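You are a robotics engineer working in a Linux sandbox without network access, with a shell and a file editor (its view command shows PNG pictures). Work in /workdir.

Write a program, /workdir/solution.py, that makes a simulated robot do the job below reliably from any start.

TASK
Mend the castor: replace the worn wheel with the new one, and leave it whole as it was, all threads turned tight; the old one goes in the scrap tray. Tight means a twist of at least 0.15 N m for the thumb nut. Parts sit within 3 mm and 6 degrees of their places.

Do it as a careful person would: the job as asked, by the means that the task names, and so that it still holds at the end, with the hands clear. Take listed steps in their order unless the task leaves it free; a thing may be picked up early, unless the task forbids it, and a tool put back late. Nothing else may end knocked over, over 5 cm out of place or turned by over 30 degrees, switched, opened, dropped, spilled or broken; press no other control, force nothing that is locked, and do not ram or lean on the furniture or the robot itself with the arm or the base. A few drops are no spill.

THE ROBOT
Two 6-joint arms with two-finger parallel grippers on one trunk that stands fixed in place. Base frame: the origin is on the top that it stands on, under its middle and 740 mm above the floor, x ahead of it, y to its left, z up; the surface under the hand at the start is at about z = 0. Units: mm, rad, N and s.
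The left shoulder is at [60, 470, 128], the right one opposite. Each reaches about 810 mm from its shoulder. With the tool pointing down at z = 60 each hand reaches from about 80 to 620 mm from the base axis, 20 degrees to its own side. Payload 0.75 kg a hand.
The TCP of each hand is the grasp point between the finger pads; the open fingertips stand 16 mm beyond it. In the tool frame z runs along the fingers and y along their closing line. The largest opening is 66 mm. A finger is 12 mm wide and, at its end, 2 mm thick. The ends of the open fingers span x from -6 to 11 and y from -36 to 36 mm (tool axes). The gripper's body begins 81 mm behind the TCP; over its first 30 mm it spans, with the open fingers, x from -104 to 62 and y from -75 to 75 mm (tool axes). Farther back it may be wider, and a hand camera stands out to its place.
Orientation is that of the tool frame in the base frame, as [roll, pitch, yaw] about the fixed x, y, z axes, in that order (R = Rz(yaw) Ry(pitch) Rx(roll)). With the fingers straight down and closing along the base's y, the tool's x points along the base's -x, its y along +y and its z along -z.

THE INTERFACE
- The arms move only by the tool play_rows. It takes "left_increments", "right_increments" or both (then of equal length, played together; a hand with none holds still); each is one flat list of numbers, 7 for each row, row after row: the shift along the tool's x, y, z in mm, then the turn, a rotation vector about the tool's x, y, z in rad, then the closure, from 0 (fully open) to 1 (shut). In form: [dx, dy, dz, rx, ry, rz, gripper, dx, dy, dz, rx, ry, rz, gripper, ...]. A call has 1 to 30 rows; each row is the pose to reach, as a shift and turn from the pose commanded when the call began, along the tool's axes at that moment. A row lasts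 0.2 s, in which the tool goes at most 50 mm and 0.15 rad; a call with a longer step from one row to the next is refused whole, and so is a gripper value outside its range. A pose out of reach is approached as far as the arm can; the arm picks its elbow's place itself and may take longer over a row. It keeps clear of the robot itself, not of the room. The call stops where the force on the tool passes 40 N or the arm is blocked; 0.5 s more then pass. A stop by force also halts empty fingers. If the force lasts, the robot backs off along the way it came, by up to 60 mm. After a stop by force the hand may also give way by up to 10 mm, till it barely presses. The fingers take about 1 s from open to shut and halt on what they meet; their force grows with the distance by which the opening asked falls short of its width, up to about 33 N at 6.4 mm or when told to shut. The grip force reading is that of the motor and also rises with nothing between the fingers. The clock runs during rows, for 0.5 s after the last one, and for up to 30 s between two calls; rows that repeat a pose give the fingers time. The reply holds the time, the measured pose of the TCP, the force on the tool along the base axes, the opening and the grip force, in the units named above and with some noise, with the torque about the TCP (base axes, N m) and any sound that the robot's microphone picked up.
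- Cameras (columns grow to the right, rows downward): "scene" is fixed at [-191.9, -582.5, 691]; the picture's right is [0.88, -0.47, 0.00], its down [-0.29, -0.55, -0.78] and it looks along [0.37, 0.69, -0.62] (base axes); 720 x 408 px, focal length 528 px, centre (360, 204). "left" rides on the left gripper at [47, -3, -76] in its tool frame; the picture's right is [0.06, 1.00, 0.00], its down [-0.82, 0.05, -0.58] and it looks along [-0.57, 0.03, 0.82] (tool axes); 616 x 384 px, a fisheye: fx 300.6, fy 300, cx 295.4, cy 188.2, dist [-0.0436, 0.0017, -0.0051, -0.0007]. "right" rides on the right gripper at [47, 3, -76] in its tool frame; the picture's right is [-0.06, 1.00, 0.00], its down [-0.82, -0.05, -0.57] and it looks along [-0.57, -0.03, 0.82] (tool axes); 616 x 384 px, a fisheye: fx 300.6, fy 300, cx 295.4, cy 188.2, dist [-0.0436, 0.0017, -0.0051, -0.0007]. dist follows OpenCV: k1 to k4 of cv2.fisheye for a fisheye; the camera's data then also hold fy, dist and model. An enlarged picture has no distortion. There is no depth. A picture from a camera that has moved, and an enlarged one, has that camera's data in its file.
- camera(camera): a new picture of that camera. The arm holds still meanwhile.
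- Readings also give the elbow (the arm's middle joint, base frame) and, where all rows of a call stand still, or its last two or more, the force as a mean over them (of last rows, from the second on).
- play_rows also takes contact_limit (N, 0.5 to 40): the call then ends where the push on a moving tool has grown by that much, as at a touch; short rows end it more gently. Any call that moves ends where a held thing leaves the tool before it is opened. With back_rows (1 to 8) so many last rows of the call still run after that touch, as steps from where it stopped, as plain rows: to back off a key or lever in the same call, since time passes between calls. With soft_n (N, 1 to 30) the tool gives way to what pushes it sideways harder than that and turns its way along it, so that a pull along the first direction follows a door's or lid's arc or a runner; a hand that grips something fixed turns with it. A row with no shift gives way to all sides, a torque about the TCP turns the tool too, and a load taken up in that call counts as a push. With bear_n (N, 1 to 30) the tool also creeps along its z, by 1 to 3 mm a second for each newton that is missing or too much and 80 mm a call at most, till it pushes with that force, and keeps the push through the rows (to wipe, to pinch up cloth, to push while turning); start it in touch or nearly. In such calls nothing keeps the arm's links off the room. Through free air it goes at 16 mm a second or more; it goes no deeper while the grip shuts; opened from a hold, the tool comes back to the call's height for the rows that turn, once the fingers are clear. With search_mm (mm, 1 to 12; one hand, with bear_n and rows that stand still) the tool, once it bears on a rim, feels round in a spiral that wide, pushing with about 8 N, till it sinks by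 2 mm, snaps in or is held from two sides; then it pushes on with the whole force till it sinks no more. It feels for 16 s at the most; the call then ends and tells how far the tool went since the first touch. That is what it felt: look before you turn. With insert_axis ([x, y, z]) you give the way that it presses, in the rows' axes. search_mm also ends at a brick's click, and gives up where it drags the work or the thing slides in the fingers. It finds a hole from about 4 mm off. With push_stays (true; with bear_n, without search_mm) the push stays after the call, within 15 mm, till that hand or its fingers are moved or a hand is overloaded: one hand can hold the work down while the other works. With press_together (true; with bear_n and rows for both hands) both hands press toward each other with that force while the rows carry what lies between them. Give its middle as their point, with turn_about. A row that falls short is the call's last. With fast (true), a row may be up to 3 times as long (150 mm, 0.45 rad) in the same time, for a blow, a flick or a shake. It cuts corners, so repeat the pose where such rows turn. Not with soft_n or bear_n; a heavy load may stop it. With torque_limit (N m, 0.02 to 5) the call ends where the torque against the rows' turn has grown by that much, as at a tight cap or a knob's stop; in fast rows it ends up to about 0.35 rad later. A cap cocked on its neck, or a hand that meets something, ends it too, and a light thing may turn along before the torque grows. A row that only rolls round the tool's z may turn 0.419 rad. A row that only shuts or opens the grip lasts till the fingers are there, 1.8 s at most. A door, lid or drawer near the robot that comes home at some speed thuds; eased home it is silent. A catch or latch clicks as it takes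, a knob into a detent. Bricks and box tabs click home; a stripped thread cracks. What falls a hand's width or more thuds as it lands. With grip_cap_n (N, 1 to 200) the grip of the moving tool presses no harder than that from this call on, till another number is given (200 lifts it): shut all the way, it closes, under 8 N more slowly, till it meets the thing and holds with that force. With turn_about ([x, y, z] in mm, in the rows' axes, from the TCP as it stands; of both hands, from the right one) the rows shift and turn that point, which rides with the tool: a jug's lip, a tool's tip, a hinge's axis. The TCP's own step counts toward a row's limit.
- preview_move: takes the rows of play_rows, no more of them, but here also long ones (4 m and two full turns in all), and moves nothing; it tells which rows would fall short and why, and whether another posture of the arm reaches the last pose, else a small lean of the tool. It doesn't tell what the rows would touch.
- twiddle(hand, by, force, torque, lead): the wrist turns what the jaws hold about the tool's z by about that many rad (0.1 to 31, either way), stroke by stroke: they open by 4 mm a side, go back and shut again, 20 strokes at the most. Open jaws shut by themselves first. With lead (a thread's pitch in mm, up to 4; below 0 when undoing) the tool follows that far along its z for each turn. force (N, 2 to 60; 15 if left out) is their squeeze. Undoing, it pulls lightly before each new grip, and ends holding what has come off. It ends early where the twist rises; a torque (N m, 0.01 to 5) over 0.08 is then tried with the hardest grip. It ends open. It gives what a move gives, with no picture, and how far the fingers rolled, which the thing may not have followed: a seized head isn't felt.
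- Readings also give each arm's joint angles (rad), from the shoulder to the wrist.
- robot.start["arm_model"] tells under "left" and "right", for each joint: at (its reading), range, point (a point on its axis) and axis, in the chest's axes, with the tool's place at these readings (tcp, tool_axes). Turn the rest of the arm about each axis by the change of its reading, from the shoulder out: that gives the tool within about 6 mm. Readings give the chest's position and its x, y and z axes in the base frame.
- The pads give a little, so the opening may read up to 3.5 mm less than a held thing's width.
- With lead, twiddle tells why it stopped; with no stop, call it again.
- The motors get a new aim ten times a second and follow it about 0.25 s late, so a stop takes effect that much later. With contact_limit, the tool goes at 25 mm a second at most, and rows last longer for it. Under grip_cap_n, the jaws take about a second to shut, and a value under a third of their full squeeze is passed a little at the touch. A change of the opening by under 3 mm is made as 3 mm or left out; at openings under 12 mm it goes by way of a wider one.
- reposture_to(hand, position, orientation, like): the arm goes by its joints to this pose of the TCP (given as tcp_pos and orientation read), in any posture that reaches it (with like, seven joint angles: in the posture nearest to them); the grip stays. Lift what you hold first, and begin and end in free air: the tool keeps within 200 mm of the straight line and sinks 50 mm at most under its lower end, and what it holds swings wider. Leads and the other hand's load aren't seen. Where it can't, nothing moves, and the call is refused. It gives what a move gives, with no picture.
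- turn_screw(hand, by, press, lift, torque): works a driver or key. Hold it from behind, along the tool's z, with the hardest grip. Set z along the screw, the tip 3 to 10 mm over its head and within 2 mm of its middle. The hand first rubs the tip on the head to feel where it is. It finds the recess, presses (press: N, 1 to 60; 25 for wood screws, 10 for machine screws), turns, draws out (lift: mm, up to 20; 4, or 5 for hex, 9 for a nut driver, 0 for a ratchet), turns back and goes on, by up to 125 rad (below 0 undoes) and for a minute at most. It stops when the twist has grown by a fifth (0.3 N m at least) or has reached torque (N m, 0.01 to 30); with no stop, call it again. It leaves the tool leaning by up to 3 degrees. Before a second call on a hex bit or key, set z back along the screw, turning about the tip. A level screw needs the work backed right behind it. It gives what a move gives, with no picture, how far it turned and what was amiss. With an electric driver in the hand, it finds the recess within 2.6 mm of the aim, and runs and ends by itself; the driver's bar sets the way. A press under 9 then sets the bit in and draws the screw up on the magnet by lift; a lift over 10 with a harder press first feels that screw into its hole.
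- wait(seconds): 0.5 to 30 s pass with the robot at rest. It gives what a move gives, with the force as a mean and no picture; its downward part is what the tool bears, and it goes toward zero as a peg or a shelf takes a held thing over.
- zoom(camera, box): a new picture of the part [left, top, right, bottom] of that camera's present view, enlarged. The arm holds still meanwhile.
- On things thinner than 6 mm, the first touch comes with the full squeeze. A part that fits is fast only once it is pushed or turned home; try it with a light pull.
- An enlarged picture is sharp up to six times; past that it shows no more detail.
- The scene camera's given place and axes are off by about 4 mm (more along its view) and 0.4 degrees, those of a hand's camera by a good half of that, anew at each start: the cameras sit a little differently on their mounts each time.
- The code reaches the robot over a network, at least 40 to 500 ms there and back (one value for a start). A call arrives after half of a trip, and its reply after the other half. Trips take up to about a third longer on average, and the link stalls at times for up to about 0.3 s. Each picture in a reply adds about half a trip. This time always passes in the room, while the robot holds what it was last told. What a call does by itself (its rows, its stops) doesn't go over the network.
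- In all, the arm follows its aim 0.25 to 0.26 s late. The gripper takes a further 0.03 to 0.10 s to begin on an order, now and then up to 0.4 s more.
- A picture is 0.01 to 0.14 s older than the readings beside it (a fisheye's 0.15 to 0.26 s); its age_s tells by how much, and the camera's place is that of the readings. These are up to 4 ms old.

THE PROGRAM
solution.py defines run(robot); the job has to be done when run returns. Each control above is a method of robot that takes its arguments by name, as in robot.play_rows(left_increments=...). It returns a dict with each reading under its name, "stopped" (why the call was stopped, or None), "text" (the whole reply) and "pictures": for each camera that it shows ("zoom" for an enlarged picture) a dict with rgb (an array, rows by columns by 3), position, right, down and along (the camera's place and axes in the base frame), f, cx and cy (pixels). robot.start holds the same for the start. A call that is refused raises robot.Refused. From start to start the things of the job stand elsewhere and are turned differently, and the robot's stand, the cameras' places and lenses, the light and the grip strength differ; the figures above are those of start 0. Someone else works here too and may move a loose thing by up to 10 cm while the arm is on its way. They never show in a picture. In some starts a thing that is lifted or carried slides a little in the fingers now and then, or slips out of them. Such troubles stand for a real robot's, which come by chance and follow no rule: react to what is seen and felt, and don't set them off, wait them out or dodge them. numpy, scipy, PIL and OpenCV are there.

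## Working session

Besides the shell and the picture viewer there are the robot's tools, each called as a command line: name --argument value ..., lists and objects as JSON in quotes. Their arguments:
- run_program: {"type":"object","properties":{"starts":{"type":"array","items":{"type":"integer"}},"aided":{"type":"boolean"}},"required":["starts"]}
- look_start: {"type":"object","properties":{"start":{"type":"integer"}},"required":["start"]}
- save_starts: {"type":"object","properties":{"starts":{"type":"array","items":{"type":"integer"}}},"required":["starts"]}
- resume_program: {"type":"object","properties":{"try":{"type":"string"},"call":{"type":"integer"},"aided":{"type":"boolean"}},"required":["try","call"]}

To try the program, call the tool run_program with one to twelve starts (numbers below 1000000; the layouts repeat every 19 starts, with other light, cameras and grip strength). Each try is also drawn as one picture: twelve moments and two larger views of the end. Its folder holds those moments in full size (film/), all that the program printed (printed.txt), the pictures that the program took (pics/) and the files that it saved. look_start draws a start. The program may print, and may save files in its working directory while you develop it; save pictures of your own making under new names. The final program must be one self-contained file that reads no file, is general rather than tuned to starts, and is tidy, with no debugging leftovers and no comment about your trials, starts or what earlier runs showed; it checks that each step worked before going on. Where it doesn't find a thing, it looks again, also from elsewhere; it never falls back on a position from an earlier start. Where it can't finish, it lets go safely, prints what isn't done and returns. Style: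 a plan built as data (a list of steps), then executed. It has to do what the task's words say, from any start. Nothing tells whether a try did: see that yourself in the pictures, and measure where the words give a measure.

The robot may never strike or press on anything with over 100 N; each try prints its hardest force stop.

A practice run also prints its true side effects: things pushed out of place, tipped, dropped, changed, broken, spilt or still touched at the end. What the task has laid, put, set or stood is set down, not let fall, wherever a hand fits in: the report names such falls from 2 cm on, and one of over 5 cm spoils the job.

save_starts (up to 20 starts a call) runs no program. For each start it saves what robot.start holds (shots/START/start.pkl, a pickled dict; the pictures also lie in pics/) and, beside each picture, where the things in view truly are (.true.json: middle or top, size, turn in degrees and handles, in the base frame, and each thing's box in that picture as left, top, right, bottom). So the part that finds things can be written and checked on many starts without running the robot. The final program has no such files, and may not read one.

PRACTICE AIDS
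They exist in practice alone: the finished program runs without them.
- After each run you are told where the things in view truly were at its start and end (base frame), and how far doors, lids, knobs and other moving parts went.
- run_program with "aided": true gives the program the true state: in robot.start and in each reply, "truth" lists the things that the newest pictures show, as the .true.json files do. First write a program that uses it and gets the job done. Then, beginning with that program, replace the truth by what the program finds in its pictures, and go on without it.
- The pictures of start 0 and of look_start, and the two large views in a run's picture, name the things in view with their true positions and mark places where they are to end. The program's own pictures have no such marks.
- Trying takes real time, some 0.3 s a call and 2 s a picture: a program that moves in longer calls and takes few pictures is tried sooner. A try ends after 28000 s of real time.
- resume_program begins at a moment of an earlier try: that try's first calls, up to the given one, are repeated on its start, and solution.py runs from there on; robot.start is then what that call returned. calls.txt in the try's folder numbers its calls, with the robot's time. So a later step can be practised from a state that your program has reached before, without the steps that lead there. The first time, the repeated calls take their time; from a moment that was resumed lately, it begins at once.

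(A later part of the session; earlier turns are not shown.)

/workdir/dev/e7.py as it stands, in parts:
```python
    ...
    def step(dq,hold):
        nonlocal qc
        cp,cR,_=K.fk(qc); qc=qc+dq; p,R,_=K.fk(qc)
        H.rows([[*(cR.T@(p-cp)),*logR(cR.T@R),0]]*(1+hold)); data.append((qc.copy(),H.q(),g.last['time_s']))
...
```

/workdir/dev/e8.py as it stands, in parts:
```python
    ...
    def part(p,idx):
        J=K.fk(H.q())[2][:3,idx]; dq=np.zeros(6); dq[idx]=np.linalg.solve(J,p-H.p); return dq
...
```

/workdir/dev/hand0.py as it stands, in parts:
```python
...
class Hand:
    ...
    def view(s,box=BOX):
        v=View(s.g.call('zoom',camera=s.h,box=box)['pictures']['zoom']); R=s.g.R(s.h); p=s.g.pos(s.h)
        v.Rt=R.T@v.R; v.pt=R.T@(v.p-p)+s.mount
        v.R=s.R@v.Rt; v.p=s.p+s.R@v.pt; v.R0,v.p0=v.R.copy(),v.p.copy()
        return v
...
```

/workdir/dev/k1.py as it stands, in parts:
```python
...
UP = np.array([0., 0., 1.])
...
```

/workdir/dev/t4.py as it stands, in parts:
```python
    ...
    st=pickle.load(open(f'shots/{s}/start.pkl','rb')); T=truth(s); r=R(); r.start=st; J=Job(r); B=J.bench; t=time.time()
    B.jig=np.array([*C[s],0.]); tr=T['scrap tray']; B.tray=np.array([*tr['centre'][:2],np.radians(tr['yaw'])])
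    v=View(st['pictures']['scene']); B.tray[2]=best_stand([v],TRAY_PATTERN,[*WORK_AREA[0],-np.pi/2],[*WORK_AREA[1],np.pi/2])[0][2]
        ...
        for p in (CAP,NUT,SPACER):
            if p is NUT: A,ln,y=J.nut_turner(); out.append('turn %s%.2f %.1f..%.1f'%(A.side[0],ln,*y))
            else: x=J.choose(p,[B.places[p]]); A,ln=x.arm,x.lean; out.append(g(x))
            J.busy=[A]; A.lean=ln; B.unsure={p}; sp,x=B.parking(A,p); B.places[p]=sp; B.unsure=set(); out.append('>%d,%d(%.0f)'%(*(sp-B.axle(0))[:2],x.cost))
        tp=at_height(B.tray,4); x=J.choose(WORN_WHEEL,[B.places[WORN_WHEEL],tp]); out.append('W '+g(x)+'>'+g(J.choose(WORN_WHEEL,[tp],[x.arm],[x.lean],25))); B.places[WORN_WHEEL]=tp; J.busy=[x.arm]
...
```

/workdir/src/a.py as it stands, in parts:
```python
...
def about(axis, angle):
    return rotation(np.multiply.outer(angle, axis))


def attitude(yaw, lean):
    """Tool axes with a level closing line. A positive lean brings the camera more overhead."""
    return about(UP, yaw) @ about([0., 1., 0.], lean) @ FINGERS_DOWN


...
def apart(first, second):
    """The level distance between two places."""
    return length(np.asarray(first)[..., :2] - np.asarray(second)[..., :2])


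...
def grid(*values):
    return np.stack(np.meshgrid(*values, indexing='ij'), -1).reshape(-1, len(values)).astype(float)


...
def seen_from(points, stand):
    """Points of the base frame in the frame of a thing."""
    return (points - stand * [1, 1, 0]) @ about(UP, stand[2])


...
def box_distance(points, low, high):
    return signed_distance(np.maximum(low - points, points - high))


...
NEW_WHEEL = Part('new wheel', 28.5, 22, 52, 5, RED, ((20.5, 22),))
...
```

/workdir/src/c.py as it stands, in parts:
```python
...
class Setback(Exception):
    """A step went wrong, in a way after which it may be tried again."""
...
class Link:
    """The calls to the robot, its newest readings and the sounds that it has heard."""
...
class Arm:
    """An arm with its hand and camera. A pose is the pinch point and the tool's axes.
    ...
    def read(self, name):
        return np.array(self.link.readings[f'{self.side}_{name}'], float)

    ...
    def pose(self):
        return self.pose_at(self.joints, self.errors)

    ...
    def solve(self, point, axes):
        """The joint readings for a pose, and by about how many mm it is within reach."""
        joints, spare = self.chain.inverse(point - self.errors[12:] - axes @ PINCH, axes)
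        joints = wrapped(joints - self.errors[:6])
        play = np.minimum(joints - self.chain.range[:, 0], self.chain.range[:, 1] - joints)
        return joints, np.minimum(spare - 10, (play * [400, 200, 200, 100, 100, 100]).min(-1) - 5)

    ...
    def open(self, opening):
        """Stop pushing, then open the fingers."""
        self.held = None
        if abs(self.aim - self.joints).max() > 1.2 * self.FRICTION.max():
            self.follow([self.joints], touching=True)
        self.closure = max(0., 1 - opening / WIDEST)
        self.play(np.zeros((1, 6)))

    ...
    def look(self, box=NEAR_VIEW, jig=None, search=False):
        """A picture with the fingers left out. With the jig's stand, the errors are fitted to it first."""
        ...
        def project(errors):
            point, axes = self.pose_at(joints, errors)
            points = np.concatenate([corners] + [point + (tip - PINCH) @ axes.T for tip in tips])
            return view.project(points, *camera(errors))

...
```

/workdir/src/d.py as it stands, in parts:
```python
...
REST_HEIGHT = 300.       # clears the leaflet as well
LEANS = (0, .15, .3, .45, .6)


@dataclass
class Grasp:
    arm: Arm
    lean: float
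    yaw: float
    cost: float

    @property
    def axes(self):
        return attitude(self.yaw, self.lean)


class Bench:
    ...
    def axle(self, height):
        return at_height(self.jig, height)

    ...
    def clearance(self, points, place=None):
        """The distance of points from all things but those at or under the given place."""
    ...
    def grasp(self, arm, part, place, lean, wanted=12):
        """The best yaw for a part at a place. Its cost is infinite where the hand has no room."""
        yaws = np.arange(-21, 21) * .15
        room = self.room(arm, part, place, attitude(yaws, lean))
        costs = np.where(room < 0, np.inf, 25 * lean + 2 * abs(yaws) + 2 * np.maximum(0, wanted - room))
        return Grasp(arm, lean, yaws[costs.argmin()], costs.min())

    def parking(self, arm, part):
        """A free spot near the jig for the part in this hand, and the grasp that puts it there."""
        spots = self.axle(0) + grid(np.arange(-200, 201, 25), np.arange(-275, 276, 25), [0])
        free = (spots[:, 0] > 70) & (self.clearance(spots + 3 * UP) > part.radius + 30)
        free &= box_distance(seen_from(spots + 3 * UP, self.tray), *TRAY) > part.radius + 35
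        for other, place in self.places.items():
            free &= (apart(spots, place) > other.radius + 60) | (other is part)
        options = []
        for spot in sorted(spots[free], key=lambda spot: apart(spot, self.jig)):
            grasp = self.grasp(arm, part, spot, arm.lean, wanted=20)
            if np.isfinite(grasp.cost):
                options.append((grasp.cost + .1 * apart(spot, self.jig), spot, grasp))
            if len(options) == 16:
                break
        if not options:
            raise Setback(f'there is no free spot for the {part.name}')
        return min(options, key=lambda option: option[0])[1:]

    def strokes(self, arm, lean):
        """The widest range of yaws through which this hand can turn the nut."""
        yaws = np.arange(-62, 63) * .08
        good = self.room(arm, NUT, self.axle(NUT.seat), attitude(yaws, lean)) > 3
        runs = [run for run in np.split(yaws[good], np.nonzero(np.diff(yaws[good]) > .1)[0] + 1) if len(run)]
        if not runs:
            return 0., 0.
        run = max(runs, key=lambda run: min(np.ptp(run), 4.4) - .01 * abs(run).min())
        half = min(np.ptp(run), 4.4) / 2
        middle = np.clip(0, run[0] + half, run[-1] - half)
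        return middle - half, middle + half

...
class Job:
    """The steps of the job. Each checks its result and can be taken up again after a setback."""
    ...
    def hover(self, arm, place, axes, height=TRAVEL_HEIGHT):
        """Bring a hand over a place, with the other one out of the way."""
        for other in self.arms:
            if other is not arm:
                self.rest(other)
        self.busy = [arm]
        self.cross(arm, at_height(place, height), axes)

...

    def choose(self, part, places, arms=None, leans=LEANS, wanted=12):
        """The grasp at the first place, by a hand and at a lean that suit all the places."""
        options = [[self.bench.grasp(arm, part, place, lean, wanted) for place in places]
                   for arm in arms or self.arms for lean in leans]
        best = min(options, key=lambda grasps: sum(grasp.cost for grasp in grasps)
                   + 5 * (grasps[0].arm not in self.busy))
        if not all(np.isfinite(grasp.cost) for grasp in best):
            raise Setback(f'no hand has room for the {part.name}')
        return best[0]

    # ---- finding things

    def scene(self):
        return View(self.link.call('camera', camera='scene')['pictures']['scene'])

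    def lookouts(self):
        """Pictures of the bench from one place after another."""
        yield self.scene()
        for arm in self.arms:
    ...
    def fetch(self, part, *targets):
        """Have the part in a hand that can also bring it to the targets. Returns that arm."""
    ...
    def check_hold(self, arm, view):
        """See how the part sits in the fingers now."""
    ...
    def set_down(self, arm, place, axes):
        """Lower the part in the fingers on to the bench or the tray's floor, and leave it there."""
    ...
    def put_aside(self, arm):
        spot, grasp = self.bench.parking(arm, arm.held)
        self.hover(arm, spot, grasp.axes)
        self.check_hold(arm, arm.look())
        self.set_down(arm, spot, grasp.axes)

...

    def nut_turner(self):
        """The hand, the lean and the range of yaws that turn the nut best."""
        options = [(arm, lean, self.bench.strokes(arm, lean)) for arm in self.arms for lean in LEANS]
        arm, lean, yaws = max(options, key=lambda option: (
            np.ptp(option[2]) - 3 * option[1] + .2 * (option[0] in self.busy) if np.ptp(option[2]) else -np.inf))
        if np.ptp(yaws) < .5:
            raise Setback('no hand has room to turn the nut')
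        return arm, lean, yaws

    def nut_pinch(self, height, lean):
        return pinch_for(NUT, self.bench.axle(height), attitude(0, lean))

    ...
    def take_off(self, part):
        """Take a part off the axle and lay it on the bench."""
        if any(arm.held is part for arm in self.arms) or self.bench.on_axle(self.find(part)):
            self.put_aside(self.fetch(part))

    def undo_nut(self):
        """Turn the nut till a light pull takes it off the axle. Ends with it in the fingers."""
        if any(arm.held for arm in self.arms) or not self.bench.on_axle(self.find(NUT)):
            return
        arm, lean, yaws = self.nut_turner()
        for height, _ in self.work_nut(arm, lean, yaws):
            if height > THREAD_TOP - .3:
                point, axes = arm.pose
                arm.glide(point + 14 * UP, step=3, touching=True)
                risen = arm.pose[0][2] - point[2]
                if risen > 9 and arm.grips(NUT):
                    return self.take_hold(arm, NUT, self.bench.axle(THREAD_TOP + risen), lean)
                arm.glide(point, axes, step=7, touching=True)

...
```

```bash
cd /workdir; python3 - <<'E'
p='/workdir/src/d.py'; s=open(p).read()
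s=s.replace('''class Grasp:
    arm: Arm
    lean: float''','''class Grasp:
    arm: Arm
    place: np.ndarray
    lean: float''')
s=s.replace("return Grasp(arm, lean, yaws[costs.argmin()], costs.min())","return Grasp(arm, place, lean, yaws[costs.argmin()], costs.min())")
a=s.index("    def parking(self, arm, part):"); b=s.index("    def strokes(self")
s=s[:a]+'''    def parking(self, arm, part, lean):
        """The grasp that lays a part on a free spot near the jig."""
        spots = self.axle(0) + grid(np.arange(-200, 251, 25), np.arange(-350, 351, 25), [0])
        gaps = [self.clearance(spots + 3 * UP), box_distance(seen_from(spots + 3 * UP, self.tray), *TRAY)]
        gaps += [apart(spots, place) - other.radius - 20 for other, place in self.places.items() if other is not part]
        gap = np.min(gaps, 0) - part.radius
        costs = .1 * apart(spots, self.jig) + np.maximum(0, 40 - gap)
        axes = attitude(np.arange(-3, 3, .3), lean)
        reach = arm.solve(spots[:, None] + 20 * UP, axes)[1].max(1)
        usable = np.nonzero((spots[:, 0] > 70) & (gap > 15) & (reach > 5))[0]
        best = Grasp(arm, None, lean, 0, np.inf)
        for index in usable[np.argsort(costs[usable])]:
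            if costs[index] + 25 * lean > best.cost:
                break
            grasp = self.grasp(arm, part, spots[index], lean, wanted=20)
            grasp.cost += costs[index]
            best = min(best, grasp, key=lambda option: option.cost)
        return best

'''+s[b:]
a=s.index("    def choose(self"); b=s.index("    # ---- finding things")
s=s[:a]+'''    def choose(self, part, places, arms=None, leans=LEANS, wanted=12):
        """The grasp at the first place, by a hand and at a lean that suit all the places."""
        best, least = None, np.inf
        for lean in leans:
            for arm in arms or self.arms:
                grasps, cost = [], 5 * (arm not in self.busy)
                for place in places:
                    if cost < least:
                        grasps.append(self.bench.parking(arm, part, lean) if place is FREE_SPOT
                                      else self.bench.grasp(arm, part, place, lean, wanted))
                        cost += grasps[-1].cost
                if cost < least:
                    best, least = grasps[0], cost
        if best is None:
            raise Setback(f'no hand has room for the {part.name}')
        return best

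'''+s[b:]
s=s.replace('''LEANS = (0, .15, .3, .45, .6)
''','''LEANS = (0, .15, .3, .45, .6)
FREE_SPOT = None         # stands for any free place on the bench
''')
s=s.replace('''        spot, grasp = self.bench.parking(arm, arm.held)
        self.hover(arm, spot, grasp.axes)
        self.check_hold(arm, arm.look())
        self.set_down(arm, spot, grasp.axes)''','''        grasp = self.choose(arm.held, [FREE_SPOT], [arm], [arm.lean])
        self.hover(arm, grasp.place, grasp.axes)
        self.check_hold(arm, arm.look())
        self.set_down(arm, grasp.place, grasp.axes)''')
s=s.replace("self.put_aside(self.fetch(part))","self.put_aside(self.fetch(part, FREE_SPOT))")
a=s.index("    def nut_turner(self"); b=s.index("    def nut_pinch(")
s=s[:a]+'''    def nut_turner(self, then_aside):
        """The hand, the lean and the range of yaws that turn the nut best."""
        options = [(arm, lean, self.bench.strokes(arm, lean)) for arm in self.arms for lean in LEANS]
        options.sort(key=lambda option: 3 * option[1] - np.ptp(option[2]) - .2 * (option[0] in self.busy))
        for arm, lean, yaws in options:
            if np.ptp(yaws) > .6 and not (then_aside and self.bench.parking(arm, NUT, lean).cost > 80):
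                return arm, lean, yaws
        raise Setback('no hand has room to turn the nut')

'''+s[b:]
s=s.replace('''        arm, lean, yaws = self.nut_turner()
        for height, _''','''        arm, lean, yaws = self.nut_turner(then_aside=True)
        for height, _''').replace("self.nut_turner()","self.nut_turner(then_aside=False)")
s=s.replace("max(runs, key=lambda run: min(np.ptp(run), 4.4) - .01 * abs(run).min())","max(runs, key=lambda run: min(np.ptp(run), 4.4) - .01 * abs(run).min())")
open(p,'w').write(s)
p='/workdir/dev/t4.py'; s=open(p).read()
s=s.replace("tr=T['scrap tray']; B.tray=np.array([*tr['centre'][:2],np.radians(tr['yaw'])])","B.tray=B.jig+[0,-240,0]")
s=s.replace("J.nut_turner()","J.nut_turner(True)").replace("x=J.choose(p,[B.places[p]]); A","x=J.choose(p,[B.places[p],None]); A").replace("sp,x=B.parking(A,p)","x=B.parking(A,p,ln); sp=x.place")
open(p,'w').write(s)
E
python3 dev/t4.py
```

```text
0 cal l0.15/0.0(4) r0.15/-0.6(8) l0.00/0.0(0) >75,125(23) turn l0.00 -2.7..1.7 >25,225(23) l0.00/0.0(0) >-50,275(30) W r0.15/0.0(4)>r0.15/0.0(24) new l0.00/0.0(0) spa l0.00/-0.9(2) thu l0.00/0.0(0) cap l0.00/-1.2(2) 2.0s
1 cal l0.30/0.1(8) r0.45/-0.3(12) l0.30/0.0(8) >-50,125(21) turn l0.30 -0.7..1.3 >-50,225(31) l0.30/0.0(8) >150,200(34) W r0.30/0.0(8)>r0.30/0.0(28) new l0.30/0.0(8) spa l0.30/0.4(8) thu l0.30/0.0(8) cap l0.30/0.0(8) 2.2s
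2 cal l0.00/0.0(0) r0.45/-1.2(14) l0.00/0.0(0) >0,125(12) turn l0.00 -2.6..1.8 >100,125(20) l0.15/0.0(4) >-100,50(17) W r0.15/-2.4(25)>r0.15/0.0(24) new l0.00/0.0(0) spa l0.15/0.4(5) thu l0.00/-1.5(3) cap l0.00/0.0(0) 2.3s
3 cal l0.15/1.1(6) r0.00/0.0(0) r0.00/0.0(0) >125,-125(18) turn r0.00 -1.8..2.6 >-75,-100(15) l0.00/0.0(0) >75,125(15) W r0.00/0.0(0)>r0.00/0.0(20) new l0.00/0.0(0) spa l0.00/0.0(0) thu r0.00/0.0(0) cap r0.00/0.0(0) 2.2s
4 cal l0.15/1.1(6) r0.00/0.0(0) l0.00/0.0(0) >0,125(12) turn l0.00 -2.7..1.7 >-75,175(21) l0.00/0.0(0) >0,225(22) W r0.00/0.0(0)>r0.00/0.0(20) new r0.30/-0.4(14) spa l0.00/0.0(0) thu l0.00/0.0(0) cap l0.00/0.0(0) 1.9s
5 cal l0.45/0.3(14) r0.60/-0.3(51) l0.45/0.0(11) >0,125(24) turn l0.45 -0.5..1.0 >150,125(34) l0.45/0.0(11) >200,200(40) W r0.60/-0.3(16)>r0.60/0.0(35) new l0.45/0.0(11) spa l0.45/0.0(11) thu l0.45/1.1(13) cap l0.45/0.0(11) 1.9s
6 cal l0.30/0.1(8) r0.45/-0.3(12) r0.30/0.0(8) >125,-125(28) turn l0.30 -0.7..1.3 >75,125(22) l0.30/0.0(8) >125,200(34) W r0.30/0.0(8)>r0.30/0.0(28) new l0.30/0.0(8) spa l0.30/1.2(10) thu l0.30/0.0(8) cap r0.30/-1.1(10) 1.9s
7 cal l0.30/0.1(8) r0.45/-0.3(12) l0.30/0.0(8) >0,125(20) turn l0.30 -0.7..1.3 >-50,200(30) l0.30/0.0(8) >50,225(33) W r0.30/0.0(8)>r0.30/0.0(28) new l0.60/0.4(29) spa l0.30/0.9(9) thu l0.30/0.0(8) cap l0.30/0.0(8) 1.9s
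8 cal l0.60/1.6(22) r0.00/0.0(0) r0.00/0.0(0) >-125,-50(14) turn r0.00 -1.9..2.5 >-100,50(12) r0.00/0.0(0) >-125,-150(20) W r0.00/0.0(0)>r0.00/0.0(21) new r0.15/-1.5(7) spa r0.00/0.0(0) thu r0.00/0.1(0) cap r0.00/0.0(0) 1.7s
9 cal l0.45/0.1(12) r0.30/-0.3(11) l0.30/0.0(8) >50,125(25) turn r0.30 -1.2..0.7 >100,-125(30) r0.30/0.0(8) >0,-100(35) W r0.30/0.0(8)>r0.30/0.0(28) new l0.30/0.0(8) spa r0.30/-0.9(9) thu r0.30/-1.6(11) cap l0.30/1.2(10) 1.9s
10 cal l0.15/1.1(6) r0.00/0.0(0) l0.00/0.0(0) >0,125(12) turn l0.00 -2.7..1.7 >100,125(16) r0.00/0.0(0) >125,-125(18) W r0.00/0.0(0)>r0.00/0.0(21) new l0.00/0.0(0) spa r0.00/0.0(0) thu l0.00/0.0(0) cap l0.00/0.0(0) 3.1s
11 cal l0.15/0.4(5) r0.15/0.0(4) l0.15/0.0(4) >0,125(16) turn l0.00 -2.8..1.6 >100,125(16) l0.15/0.0(4) >-75,200(25) W r0.00/0.0(0)>r0.00/0.0(20) new l0.15/0.0(4) spa l0.15/0.0(4) thu l0.00/0.0(0) cap l0.15/0.0(4) 2.2s
12 cal l0.00/0.0(0) r0.30/-1.3(10) l0.00/0.0(0) >0,125(12) turn l0.00 -2.6..1.8 >-100,50(12) l0.00/0.0(0) >-100,150(18) W r0.15/-2.9(9)>r0.15/0.0(24) new l0.00/0.0(0) spa l0.00/0.0(0) thu l0.00/0.1(0) cap l0.00/0.0(0) 2.0s
13 cal l0.00/0.0(0) r0.45/-0.9(13) l0.15/0.0(4) >-75,125(18) turn l0.00 -2.7..1.7 >-25,225(24) l0.00/0.0(0) >50,-100(28) W r0.30/-0.6(9)>r0.30/0.0(28) new l0.00/0.0(0) spa l0.00/-0.1(0) thu l0.00/0.3(1) cap l0.15/0.0(4) 2.4s
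14 cal l0.00/0.0(0) r0.15/-1.3(6) l0.00/0.0(0) >0,125(12) turn l0.00 -2.6..1.8 >100,125(16) l0.00/0.0(0) >-100,175(20) W r0.00/0.0(0)>r0.00/0.0(20) new r0.00/-0.9(2) spa l0.00/0.0(0) thu l0.00/0.0(0) cap l0.00/0.0(0) 2.8s
15 cal l0.15/1.1(6) r0.00/0.0(0) l0.00/0.0(0) >0,125(12) turn l0.00 -2.7..1.7 >-75,175(21) l0.00/0.0(0) >0,225(22) W r0.00/0.0(0)>r0.00/0.0(20) new l0.00/0.0(0) spa l0.00/0.0(0) thu l0.00/0.0(0) cap l0.00/0.0(0) 2.7s
16 cal l0.30/0.1(8) r0.45/-0.3(12) l0.30/0.0(8) >0,125(20) turn l0.30 -0.7..1.3 >150,100(29) l0.30/0.0(8) >-25,225(30) W r0.30/0.0(8)>r0.30/0.0(28) new l0.30/0.0(8) spa l0.30/0.0(8) thu l0.30/1.3(10) cap l0.30/0.0(8) 2.0s
17 cal l0.45/1.5(14) r0.00/0.0(0) r0.00/0.0(0) >-125,-50(14) turn r0.00 -1.9..2.5 >100,-125(19) r0.00/0.0(0) >-125,-150(20) W r0.00/0.0(0)>r0.00/0.0(20) new r0.00/0.1(0) spa r0.00/0.0(0) thu r0.00/0.0(0) cap r0.00/0.0(0) 2.0s
18 cal l0.45/1.1(13) r0.00/0.0(0) r0.00/0.0(0) >125,-125(20) turn r0.00 -1.8..2.6 >-75,-100(15) r0.00/0.0(0) >125,-225(26) W r0.00/0.0(0)>r0.00/0.0(20) new r0.30/-2.7(13) spa r0.00/0.0(0) thu r0.00/0.0(0) cap r0.00/0.1(0) 2.5s
[(array([ 0.48, -0.5 ,  1.77,  0.  ,  1.88,  0.48]), np.float64(26.899085513556535)), (array([ 0.48, -0.5 ,  1.77,  0.  ,  1.88,  0.48]), np.float64(26.88890022393167))]
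```

```bash
cd /workdir; cat > dev/hook.py <<'E'

# ---- development hook
import sys as _sys, time as _time, pickle as _pickle
np.set_printoptions(precision=1,suppress=True,linewidth=200)
_L=open('log.txt','w'); _N=[0]; _J=[None]; _T=[None]; _t0=_time.time(); _V=[]
def _say(*a): print(*a,file=_L,flush=True)
def _who():
    f=_sys._getframe(2); n=[]
    while f:
        if f.f_code.co_name not in ('play','follow','attempt','run','<module>','_call','_init') and not f.f_code.co_name.startswith(('_','<')) and f.f_code.co_filename==_who.__code__.co_filename: n.append(f.f_code.co_name)
        f=f.f_back
    return '.'.join(n[::-1][1:])
_oc=Link.call
def _call(self,name,**k):
    r=_oc(self,name,**k); _N[0]+=1; J=_J[0]
    if r.get('truth'): _T[0]=r['truth']
    if name=='play_rows':
        A=[a for a in J.arms if a.side+'_increments' in k][0]; p,ax=A.pose; o=J.bench.axle(0) if J.bench.jig is not None else 0
        s='%d %.0fs %s %s n%d %s y%.2f t%.1f F%s T%.2f w%.1f'%(_N[0],r['time_s'],A.side[0],_who(),len(k[A.side+'_increments'])//7,p-o,np.arctan2(-ax[0,1],ax[1,1]),np.degrees(np.arccos(min(1,-ax[2,2]))),A.read('wrist_force').round().astype(int),A.wrist_twist,A.opening)
        if A.held: s+=' load%s'%(A.load-o)
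        near=[t for t in (_T[0] or []) if 'foot_top_z' in t and 'centre' in t and t['name'] not in('leaflet','scrap tray') and (A.held and t['name'].endswith(A.held.name) or 'nut' in _who() and t['name']=='thumb nut')]
        for t in near: s+=' true[%d %d %d t%d y%d]'%(t['centre'][0]-_C[0],t['centre'][1]-_C[1],t['foot_top_z'][0],t['tilt'],t['yaw'])
        if r['stopped']: s+=' STOP '+r['stopped'][15:90]
        s+=''.join(' |'+l[:130] for l in r['text'].split('\n') if l.startswith('heard') or 'out of reach' in l or 'first touch' in l)
        _say(s)
    else: _say('%d %s %s'%(_N[0],name,_who()))
    return r
Link.call=_call
_C=np.zeros(2)
_oi=Job.__init__
def _init(self,robot):
    _oi(self,robot); _J[0]=self
    for t in robot.start.get('truth') or []:
        if t['name']=='hub cap' and 'centre' in t: _C[:]=t['centre'][:2]
Job.__init__=_init
def _draw(view,solids,tag):
    im=(np.clip(view.image/1.3,0,1)**.8*255).astype(np.uint8)
    for P in solids: cv2.polylines(im,[cv2.convexHull(np.int32(np.clip(view.project(P),-5000,5000)*16))],True,(255,255,0),1,cv2.LINE_AA,4)
    cv2.putText(im,tag,(4,20),0,.7,(255,0,255),2); cv2.imwrite('o%03d.jpg'%_N[0],im[...,::-1])
_of=fit_part
def fit_part(view,part,place,spread,hinge=(0.,1.,0.),tilt=1e-3):
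    f=_of(view,part,place,spread,hinge,tilt); o=_J[0].bench.axle(0); m=UP*part.height/2
    _say('     fit',part.name,'from',place-o,'to',f.values[:3]-o,'tilt %.1f sup %.2f'%(np.degrees(f.values[3]),f.support),[(t['centre'][0]-_C[0],t['centre'][1]-_C[1],t['foot_top_z'][0],t['tilt']) for t in (_T[0] or []) if t['name'].endswith(part.name) and 'foot_top_z' in t and 'centre' in t].__repr__().replace('np.float64','').replace('.0',''))
    _V.append((_N[0],part.name,view.position,view.axes,view.focal,view.centre,np.array(place),spread,np.array(hinge),tilt,f.values,f.support,o,_C.copy(),[t for t in (_T[0] or []) if t['name'].endswith(part.name) and 'centre' in t],cv2.imencode('.png',view.open)[1]))
    _draw(view,[(part.outline-m)@about(hinge,f.values[3]).T+m+f.values[:3]],'%d %s %.2f'%(_N[0],part.name,f.support))
    return f
_oa=Arm.align
def _align(self,view,camera,jig,search):
    b=self.pose[0]; _oa(self,view,camera,jig,search); _say('     align',self.pose[0]-b,*((np.degrees(self.errors[:9]),self.errors[9:]) if search else ()))
Arm.align=_align
_oat=attempt
def attempt(job,step):
    _say('=====',step.title,'real %.0f s'%(_time.time()-_t0)); ok=_oat(job,step); B=job.bench
    if step.action is Job.survey: _say('jig',B.jig,'tray',B.tray,'leaflet',B.leaflet,'new',B.places.get(NEW_WHEEL))
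    _pickle.dump(_V,open('fits.pkl','wb'))
    return ok
_os=Setback.__init__
def _sinit(self,*a): _say('!!!!!',*a); _os(self,*a)
Setback.__init__=_sinit
_or=run
def run(robot):
    _or(robot); print('calls',_N[0],'robot time',_J[0].link.readings['time_s'],'real %.0f'%(_time.time()-_t0))
E
cat > mk.sh <<'E'
#!/bin/bash
# mk.sh [dev]
cd /workdir; cat src/a.py src/b.py src/c.py src/d.py > solution.py
if [ "$1" = dev ]; then cat dev/hook.py >> solution.py; fi
python3 -m py_compile solution.py
E
chmod +x mk.sh; ./mk.sh dev
```

```text
(no output)
```

run_program --starts '[3,1]' --aided true

```text
start 3: the program ran to its end; ended at 690 s after 392 calls; force stops 0; side effects: none; picture: runs/022_start3/film.png
truly, at the start (base frame, mm): new wheel middle [212.0, 132.0, 11.0], turned -49.0 degrees; hub cap middle [240.0, -20.0, 87.0], turned -90.0 degrees; worn wheel middle [240.0, -20.0, 63.0], turned -90.0 degrees; scrap tray top [240.0, -260.0, 4.0], turned -90.0 degrees; leaflet middle [497.0, 86.0, 133.0], turned -77.0 degrees; scrap tray middle [240.0, -260.0, 20.0], turned -90.0 degrees
truly, at the end (base frame, mm): new wheel middle [240.0, -20.0, 63.0], turned -52.0 degrees; hub cap middle [240.0, -20.0, 87.0], turned -90.0 degrees; worn wheel middle [242.0, -260.0, 15.0], turned -91.0 degrees; scrap tray top [240.0, -260.0, 4.0], turned -90.0 degrees; scrap tray middle [240.0, -260.0, 20.0], turned -90.0 degrees
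Done: find the things
Setback (take off the cap): the right hand does not get to its place
Done: take off the cap
Setback (undo the thumb nut): the right hand was stopped on its way
Done: undo the thumb nut
Done: lay the thumb nut aside
Done: take off the spacer
Done: put the worn wheel in the scrap tray
Done: fit the new wheel
Done: fit the spacer
Done: put the thumb nut on the axle
Setback (turn the thumb nut tight): the right hand does not get to its place
Done: turn the thumb nut tight
Done: put the cap on
Done: press the cap home
Done: take the hands clear
calls 392 robot time 690.2 real 286

start 1: the program ran to its end; ended at 951 s after 455 calls; force stops 0; side effects: none; picture: runs/022_start1/film.png
truly, at the start (base frame, mm): new wheel middle [191.0, 199.0, 11.0], turned 28.0 degrees; hub cap middle [140.0, 30.0, 87.0], turned -90.0 degrees; worn wheel middle [140.0, 30.0, 63.0], turned -90.0 degrees; scrap tray top [140.0, -210.0, 4.0], turned -90.0 degrees; leaflet middle [404.0, -36.0, 133.0], turned -93.0 degrees; scrap tray middle [140.0, -210.0, 20.0], turned -90.0 degrees
truly, at the end (base frame, mm): new wheel middle [140.0, 30.0, 63.0], turned 29.0 degrees; spacer middle [159.0, 20.0, 78.0], turned -38.0 degrees; thumb nut middle [92.0, 255.0, 6.0], turned -38.0 degrees; hub cap middle [91.0, 156.0, 13.0], turned -81.0 degrees; worn wheel middle [140.0, -206.0, 15.0], turned -90.0 degrees; scrap tray top [140.0, -210.0, 4.0], turned -90.0 degrees; scrap tray middle [140.0, -210.0, 20.0], turned -90.0 degrees
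Done: find the things
Done: take off the cap
Setback (undo the thumb nut): the left hand was stopped on its way
Setback (undo the thumb nut): the left hand was stopped on its way
Setback (undo the thumb nut): the left hand was stopped on its way
Done: undo the thumb nut
Done: lay the thumb nut aside
Done: take off the spacer
Done: put the worn wheel in the scrap tray
Done: fit the new wheel
Setback (fit the spacer): the spacer does not go on the axle
Setback (fit the spacer): the spacer does not go on the axle
Setback (fit the spacer): the spacer is no longer in the fingers
Setback (fit the spacer): the spacer is nowhere to be seen
Setback (fit the spacer): the spacer is nowhere to be seen
Setback (fit the spacer): the spacer is nowhere to be seen
Not done: fit the spacer; put the thumb nut on the axle; turn the thumb nut tight; put the cap on; press the cap home; take the hands clear
calls 455 robot time 950.4 real 395
```

```bash
cd /workdir; ls runs/022_start3 | head -8; sed -n 1,75p runs/022_start3/log.txt | cut -c1-200
```

```text
calls.txt
film
film.png
fits.pkl
log.txt
o006.jpg
o010.jpg
o015.jpg
===== find the things real 0 s
1 5s l rest.cross n20 [229.  381.4 301. ] y-0.00 t1.0 F[ 3 -1  3] T0.06 w65.9
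2 8s r rest.cross n11 [ 229.7 -380.8  300. ] y-0.00 t0.5 F[4 2 3] T-0.02 w65.9
3 camera find_stand.lookouts.scene
4 camera find_tray.find_stand.lookouts.scene
5 camera find_leaflet.lookouts.scene
6 camera find.near_and_far.lookouts.scene
     fit new wheel from [-28.4 151.7   0. ] to [-28.4 151.6  -0. ] tilt 0.0 sup 1.00 [((-28), (152), 0, 0)]
7 15s l hover.cross n21 [ -1.1   1.6 173.1] y0.90 t7.9 F[-5  9 -4] T-0.00 w65.9
8 zoom look.picture
     align [12.3 10.5 -3.6] [-0.   0.1  0.4 -1.7  2.  -3.  -0.1 -0.1  0.1] [ 1.   0.2 -4.4 10.1  0.4  0.3]
9 17s l hover.cross n6 [ -2.   -0.6 132.9] y0.90 t8.6 F[  5 -11   2] T-0.02 w65.9
10 zoom confirm.look.picture
     align [-0.1 -0.1 -0.1]
     fit cap from [ 0.  0. 75.] to [-0.1  0.  74. ] tilt -0.0 sup 0.98 [((0), (0), 75, 0)]
11 22s l hover.rest.cross n21 [-19.8 397.6 301.6] y0.01 t1.8 F[ 3 -1  3] T0.01 w65.9
12 27s r hover.cross n20 [ -2.7  -0.7 174.1] y0.01 t0.7 F[-3 -8 -3] T0.03 w65.9
13 zoom look.picture
     align [ 4.7  7.6 -1.2] [ 0.1  0.1 -0.   1.3 -0.8 -3.2  0.  -0.1  0.1] [-0.8 -2.2  0.9  8.9  2.4 -0.3]
14 29s r hover.cross n6 [  1.3  -0.2 131.2] y0.00 t0.7 F[ 5 10  2] T0.00 w65.9
15 zoom confirm.look.picture
     align [0.3 0.5 0. ]
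     fit cap from [ 0.  0. 75.] to [ 0.4  0.1 73.7] tilt 0.0 sup 0.97 [((0), (0), 75, 0)]
jig [248.2 -14.9  -0. ] tray [ 247.6 -254.8   -0. ] leaflet [414.2  71.1   0.2] new [219.9 136.6  -0. ]
===== take off the cap real 12 s
16 32s r fetch.hover.cross n5 [ -0.7  -0.2 135.7] y0.00 t0.3 F[ 5 10  1] T0.02 w65.9
17 33s r fetch.open n1 [ -1.6  -0.2 135.8] y-0.00 t0.2 F[ 4 10  2] T0.00 w55.1
18 zoom fetch.look.picture
     align [-0.1 -0.2  0.1]
19 35s r fetch.settle.glide n4 [ -1.7   0.5 122.4] y-0.00 t0.5 F[0 0 2] T0.04 w55.1
20 36s r fetch.settle.glide n1 [  0.2   0.3 121.5] y-0.00 t0.5 F[-1  0  2] T0.00 w55.1
21 zoom fetch.look.picture
     align [0.1 0.2 0. ]
22 38s r fetch.settle.glide n4 [ -0.4  -1.3 106.8] y-0.00 t0.8 F[-2 -4 -1] T-0.01 w55.1
23 39s r fetch.settle.glide n1 [  0.2  -0.1 107. ] y-0.00 t0.4 F[2 4 0] T0.00 w55.1
24 40s r fetch.settle.glide n1 [ -0.4   0.1 106.9] y0.01 t0.5 F[ 1  6 -1] T0.04 w55.1
25 41s r fetch.settle.glide n1 [  0.3   0.1 107.2] y0.00 t0.4 F[ 1  4 -2] T0.03 w55.1
26 42s r fetch.settle.glide n1 [  1.5  -0.2 113.4] y0.00 t0.6 F[4 8 0] T-0.02 w55.1
27 44s r fetch.settle.glide n9 [ 0.8  0.3 94.1] y-0.01 t1.2 F[0 1 2] T0.03 w55.1
!!!!! the right hand does not get to its place
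28 46s r lift.glide n6 [ -0.8  -0.2 125.6] y-0.00 t0.3 F[ 1  2 -4] T-0.00 w55.1
29 48s r fetch.hover.cross n5 [ -0.8  -0.1 137.1] y-0.00 t0.3 F[-1 -4 -2] T-0.01 w55.1
30 49s r fetch.open n1 [ -0.8  -0.  137.3] y-0.00 t0.3 F[-2 -4 -2] T-0.01 w55.1
31 zoom fetch.look.picture
     align [ 0.  -0.2 -0.1]
32 51s r fetch.settle.glide n4 [  0.4   1.  124.7] y0.00 t0.7 F[1 2 1] T-0.02 w55.1
33 52s r fetch.settle.glide n1 [  0.2  -0.3 119.5] y0.00 t0.1 F[0 0 2] T0.03 w55.1
34 zoom fetch.look.picture
     align [-0.1  0.3  0.4]
35 53s r fetch.settle.glide n1 [  0.2  -0.  111.6] y0.00 t0.1 F[0 1 3] T-0.04 w55.1
36 56s r fetch.settle.glide n9 [-0.4 -0.4 85.7] y0.00 t0.5 F[ 0 -1  2] T0.01 w55.1
37 57s r fetch.shut n1 [-0.7  0.1 83.6] y0.00 t0.6 F[0 1 4] T-0.00 w38.9 |heard: pop
38 60s r fetch.take_hold.lift.glide n11 [ -0.8  -0.5 125.2] y-0.00 t1.5 F[ 0  3 -3] T0.01 w38.9 load[ -0.1  -0.7 116.6] true[0 -1 115 t1 y-90]
39 64s r put_aside.hover.cross n15 [ 123.9 -124.9  136.8] y-0.00 t0.8 F[6 6 0] T-0.04 w38.9 load[ 124.6 -124.7  128.2] true[122 -127 127 t1 y-90]
40 zoom put_aside.look.picture
     fit cap from [ 124.6 -124.7  128.2] to [ 124.2 -125.   126.7] tilt -2.7 sup 0.66 [((122), (-127), 127, 1)]
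     fit cap from [ 124.6 -124.7  128.2] to [ 124.2 -125.   126.6] tilt -2.6 sup 0.66 [((122), (-127), 127, 1)]
41 67s r put_aside.set_down.glide n8 [ 126.3 -125.8   65.3] y-0.00 t0.9 F[-1  0  2] T-0.05 w38.9 load[ 127.3 -125.9   55.3] true[124 -128 55 t1 y-90]
42 70s r put_aside.set_down.glide n14 [ 124.4 -125.2    9.5] y0.00 t0.2 F[ 0 -1 12] T-0.00 w38.9 load[ 125.3 -125.5   -0.6] true[122 -128 0 t0 y-90]
43 71s r put_aside.set_down.let_go.open n1 [ 124.4 -125.2    9.5] y-0.00 t0.2 F[3 1 8] T-0.02 w38.9
44 72s r put_aside.set_down.let_go.open n1 [ 123.6 -125.8    8.5] y0.00 t0.3 F[ 0 -1  2] T-0.03 w54.8
45 76s r put_aside.set_down.let_go.lift.glide n13 [ 122.  -126.3  128. ] y0.01 t1.0 F[ 0  1 -4] T0.01 w54.8
46 zoom put_aside.set_down.let_go.confirm.look.picture
     fit cap from [ 125. -125.    0.] to [ 124.6 -125.8   -1.1] tilt -0.0 sup 0.64 [((122), (-128), 0, 0)]
===== undo the thumb nut real 32 s
47 80s r work_nut.hover.cross n17 [  1.2  -1.4 138.9] y-1.68 t0.9 F[-3 -6 -1] T-0.01 w54.8
48 81s r work_nut.open n1 [  1.   -0.7 139.4] y-1.68 t0.7 F[-4 -7 -1] T0.01 w40.8
49 zoom work_nut.nut_height.look.picture
     align [ 0.9  0.5 -0.6]
     fit thumb nut from [ 0.  0. 82.] to [-0.5  0.2 83.6] tilt 0.0 sup 0.66 [((0), (0), 82, 0)]
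50 85s r work_nut.grip_nut.settle.glide n12 [ 0.1  2.6 93.3] y-1.68 t0.5 F[1 0 3] T0.02 w40.8 true[0 0 82 t0 y-90]
51 86s r work_nut.grip_nut.settle.glide n1 [-1.4  0.6 89.3] y-1.68 t0.2 F[2 6 1] T-0.01 w40.8 true[0 0 82 t0 y-90]
52 87s r work_nut.grip_nut.settle.glide n1 [-1.  -0.9 89. ] y-1.68 t0.4 F[-1 -1 -2] T-0.01 w40.8 true[0 0 82 t0 y-90]
53 88s r work_nut.grip_nut.settle.glide n1 [ 0.4 -0.2 89.8] y-1.68 t0.3 F[ 0  1 -2] T-0.00 w40.8 true[0 0 82 t0 y-90]
54 89s r work_nut.grip_nut.shut n1 [ 0.5 -0.4 90.1] y-1.68 t0.3 F[-1  0 -1] T0.05 w24.3 true[0 0 82 t0 y-90]
```

```bash
cd /workdir; grep -B7 -A1 '!!!!!' runs/022_start3/log.txt | tail -20 | cut -c1-260; echo; grep -B4 '!!!!!' runs/022_start1/log.txt | head -18 | cut -c1-260
```

```text
--
100 167s r work_nut.swing_back.twist n13 [-0.4  0.8 93.8] y-1.67 t0.1 F[0 0 1] T0.00 w40.8 true[0 0 89 t0 y-133]
101 168s r work_nut.grip_nut.settle.glide n1 [-0.3  0.1 94.3] y-1.68 t0.2 F[ 2  3 -2] T-0.01 w40.8 true[0 0 89 t0 y-133]
102 169s r work_nut.grip_nut.settle.glide n1 [-0.3  0.2 95.6] y-1.68 t0.2 F[ 0  0 -2] T0.01 w40.8 true[0 0 89 t0 y-133]
103 170s r work_nut.grip_nut.shut n1 [ 0.9  0.2 97.4] y-1.68 t0.2 F[2 2 0] T-0.07 w23.8 true[0 0 89 t0 y-133]
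104 174s r work_nut.twist n13 [-0.1  0.8 98. ] y2.71 t0.3 F[ 1  5 -1] T-0.04 w23.8 true[0 0 89 t0 y119]
105 176s r glide n7 [  0.6  -0.  106.7] y2.71 t0.2 F[ 1  1 -3] T-0.02 w14.9
106 177s r glide n4 [  0.7   0.3 110.9] y2.71 t0.4 F[-2 -3 -1] T-0.00 w0.0 STOP 1 (right hand): the held thing left the tool; the commanded pose is now the
!!!!! the right hand was stopped on its way
107 178s r open n1 [  0.7   0.4 111. ] y2.71 t0.4 F[-2 -2 -1] T-0.00 w15.9
--
275 497s r work_nut.hover.cross n13 [  1.2  -1.3 137.7] y1.42 t0.4 F[3 8 0] T-0.01 w40.5 true[0 0 90 t0 y99]
276 500s r work_nut.hover.cross n12 [  0.3   0.  138.4] y2.72 t0.1 F[3 6 0] T-0.03 w40.5 true[0 0 90 t0 y99]
277 501s r work_nut.open n1 [  0.5   0.8 138.4] y2.72 t0.4 F[4 8 1] T0.02 w40.5 true[0 0 90 t0 y99]
278 zoom work_nut.nut_height.look.picture
     align [ 0.6 -0.4  0.1]
     fit thumb nut from [ 0.   0.  91.2] to [ 0.4  0.  92. ] tilt 0.0 sup 0.68 [((0), (0), 90, 0)]
279 504s r work_nut.grip_nut.settle.glide n11 [  1.5   1.9 105.2] y2.72 t1.0 F[1 0 3] T0.00 w40.5 true[0 0 90 t0 y99]
!!!!! the right hand does not get to its place
280 506s r lift.glide n5 [  1.    1.4 127.5] y2.72 t0.2 F[ 0  2 -4] T-0.01 w40.5

61 126s l work_nut.grip_nut.settle.glide n1 [-0.2  0.7 96.9] y-0.97 t17.4 F[-2  8 -2] T-0.02 w40.5 true[0 0 84 t0 y-24]
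62 127s l work_nut.grip_nut.shut n1 [-0.3 -0.1 97.3] y-0.97 t17.2 F[-2  8  0] T0.02 w23.7 true[0 0 84 t0 y-22]
63 132s l work_nut.twist n21 [-0.9 -0.2 97.4] y1.52 t16.9 F[ 3 -7  0] T-0.01 w23.7 true[0 0 84 t0 y121]
64 135s l glide n7 [ -2.4   1.  108.9] y1.52 t16.7 F[-1 -1  0] T0.03 w0.0 STOP 7 (left hand): the held thing left the tool; the commanded pose is now the 
!!!!! the left hand was stopped on its way
--
75 152s l work_nut.grip_nut.settle.glide n1 [-0.3  0.7 96.9] y-0.96 t17.3 F[ 0  2 -3] T-0.01 w41.1 true[0 0 84 t0 y126]
76 153s l work_nut.grip_nut.shut n1 [-0.5  0.7 97.1] y-0.96 t17.3 F[-2  4 -3] T-0.06 w23.7 true[0 0 84 t0 y125]
77 158s l work_nut.twist n20 [-0.8 -1.  97.2] y1.44 t16.9 F[ 2 -9  0] T0.07 w23.7 true[0 0 85 t0 y-98]
78 161s l glide n7 [ -0.8   0.2 111.1] y1.44 t17.0 F[ 0  0 -1] T0.04 w0.0 STOP 7 (left hand): the held thing left the tool; the commanded pose is now the 
!!!!! the left hand was stopped on its way
--
95 194s l work_nut.grip_nut.settle.glide n1 [ 0.4  0.4 98.1] y-0.96 t17.2 F[  3 -11   0] T-0.02 w40.8 true[0 0 85 t0 y46]
96 195s l work_nut.grip_nut.shut n1 [-0.  -0.1 98.1] y-0.96 t17.0 F[  2 -10  -1] T-0.00 w24.3 true[0 0 85 t0 y46]
97 200s l work_nut.twist n20 [-0.7  0.1 98.3] y1.44 t17.3 F[ 3 -8  0] T0.01 w24.3 true[0 0 86 t0 y-176]
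98 202s l glide n7 [ -0.5   2.4 111.9] y1.44 t17.3 F[0 0 0] T0.07 w0.0 STOP 7 (left hand): the held thing left the tool; the commanded pose is now the 
!!!!! the left hand was stopped on its way
--
```

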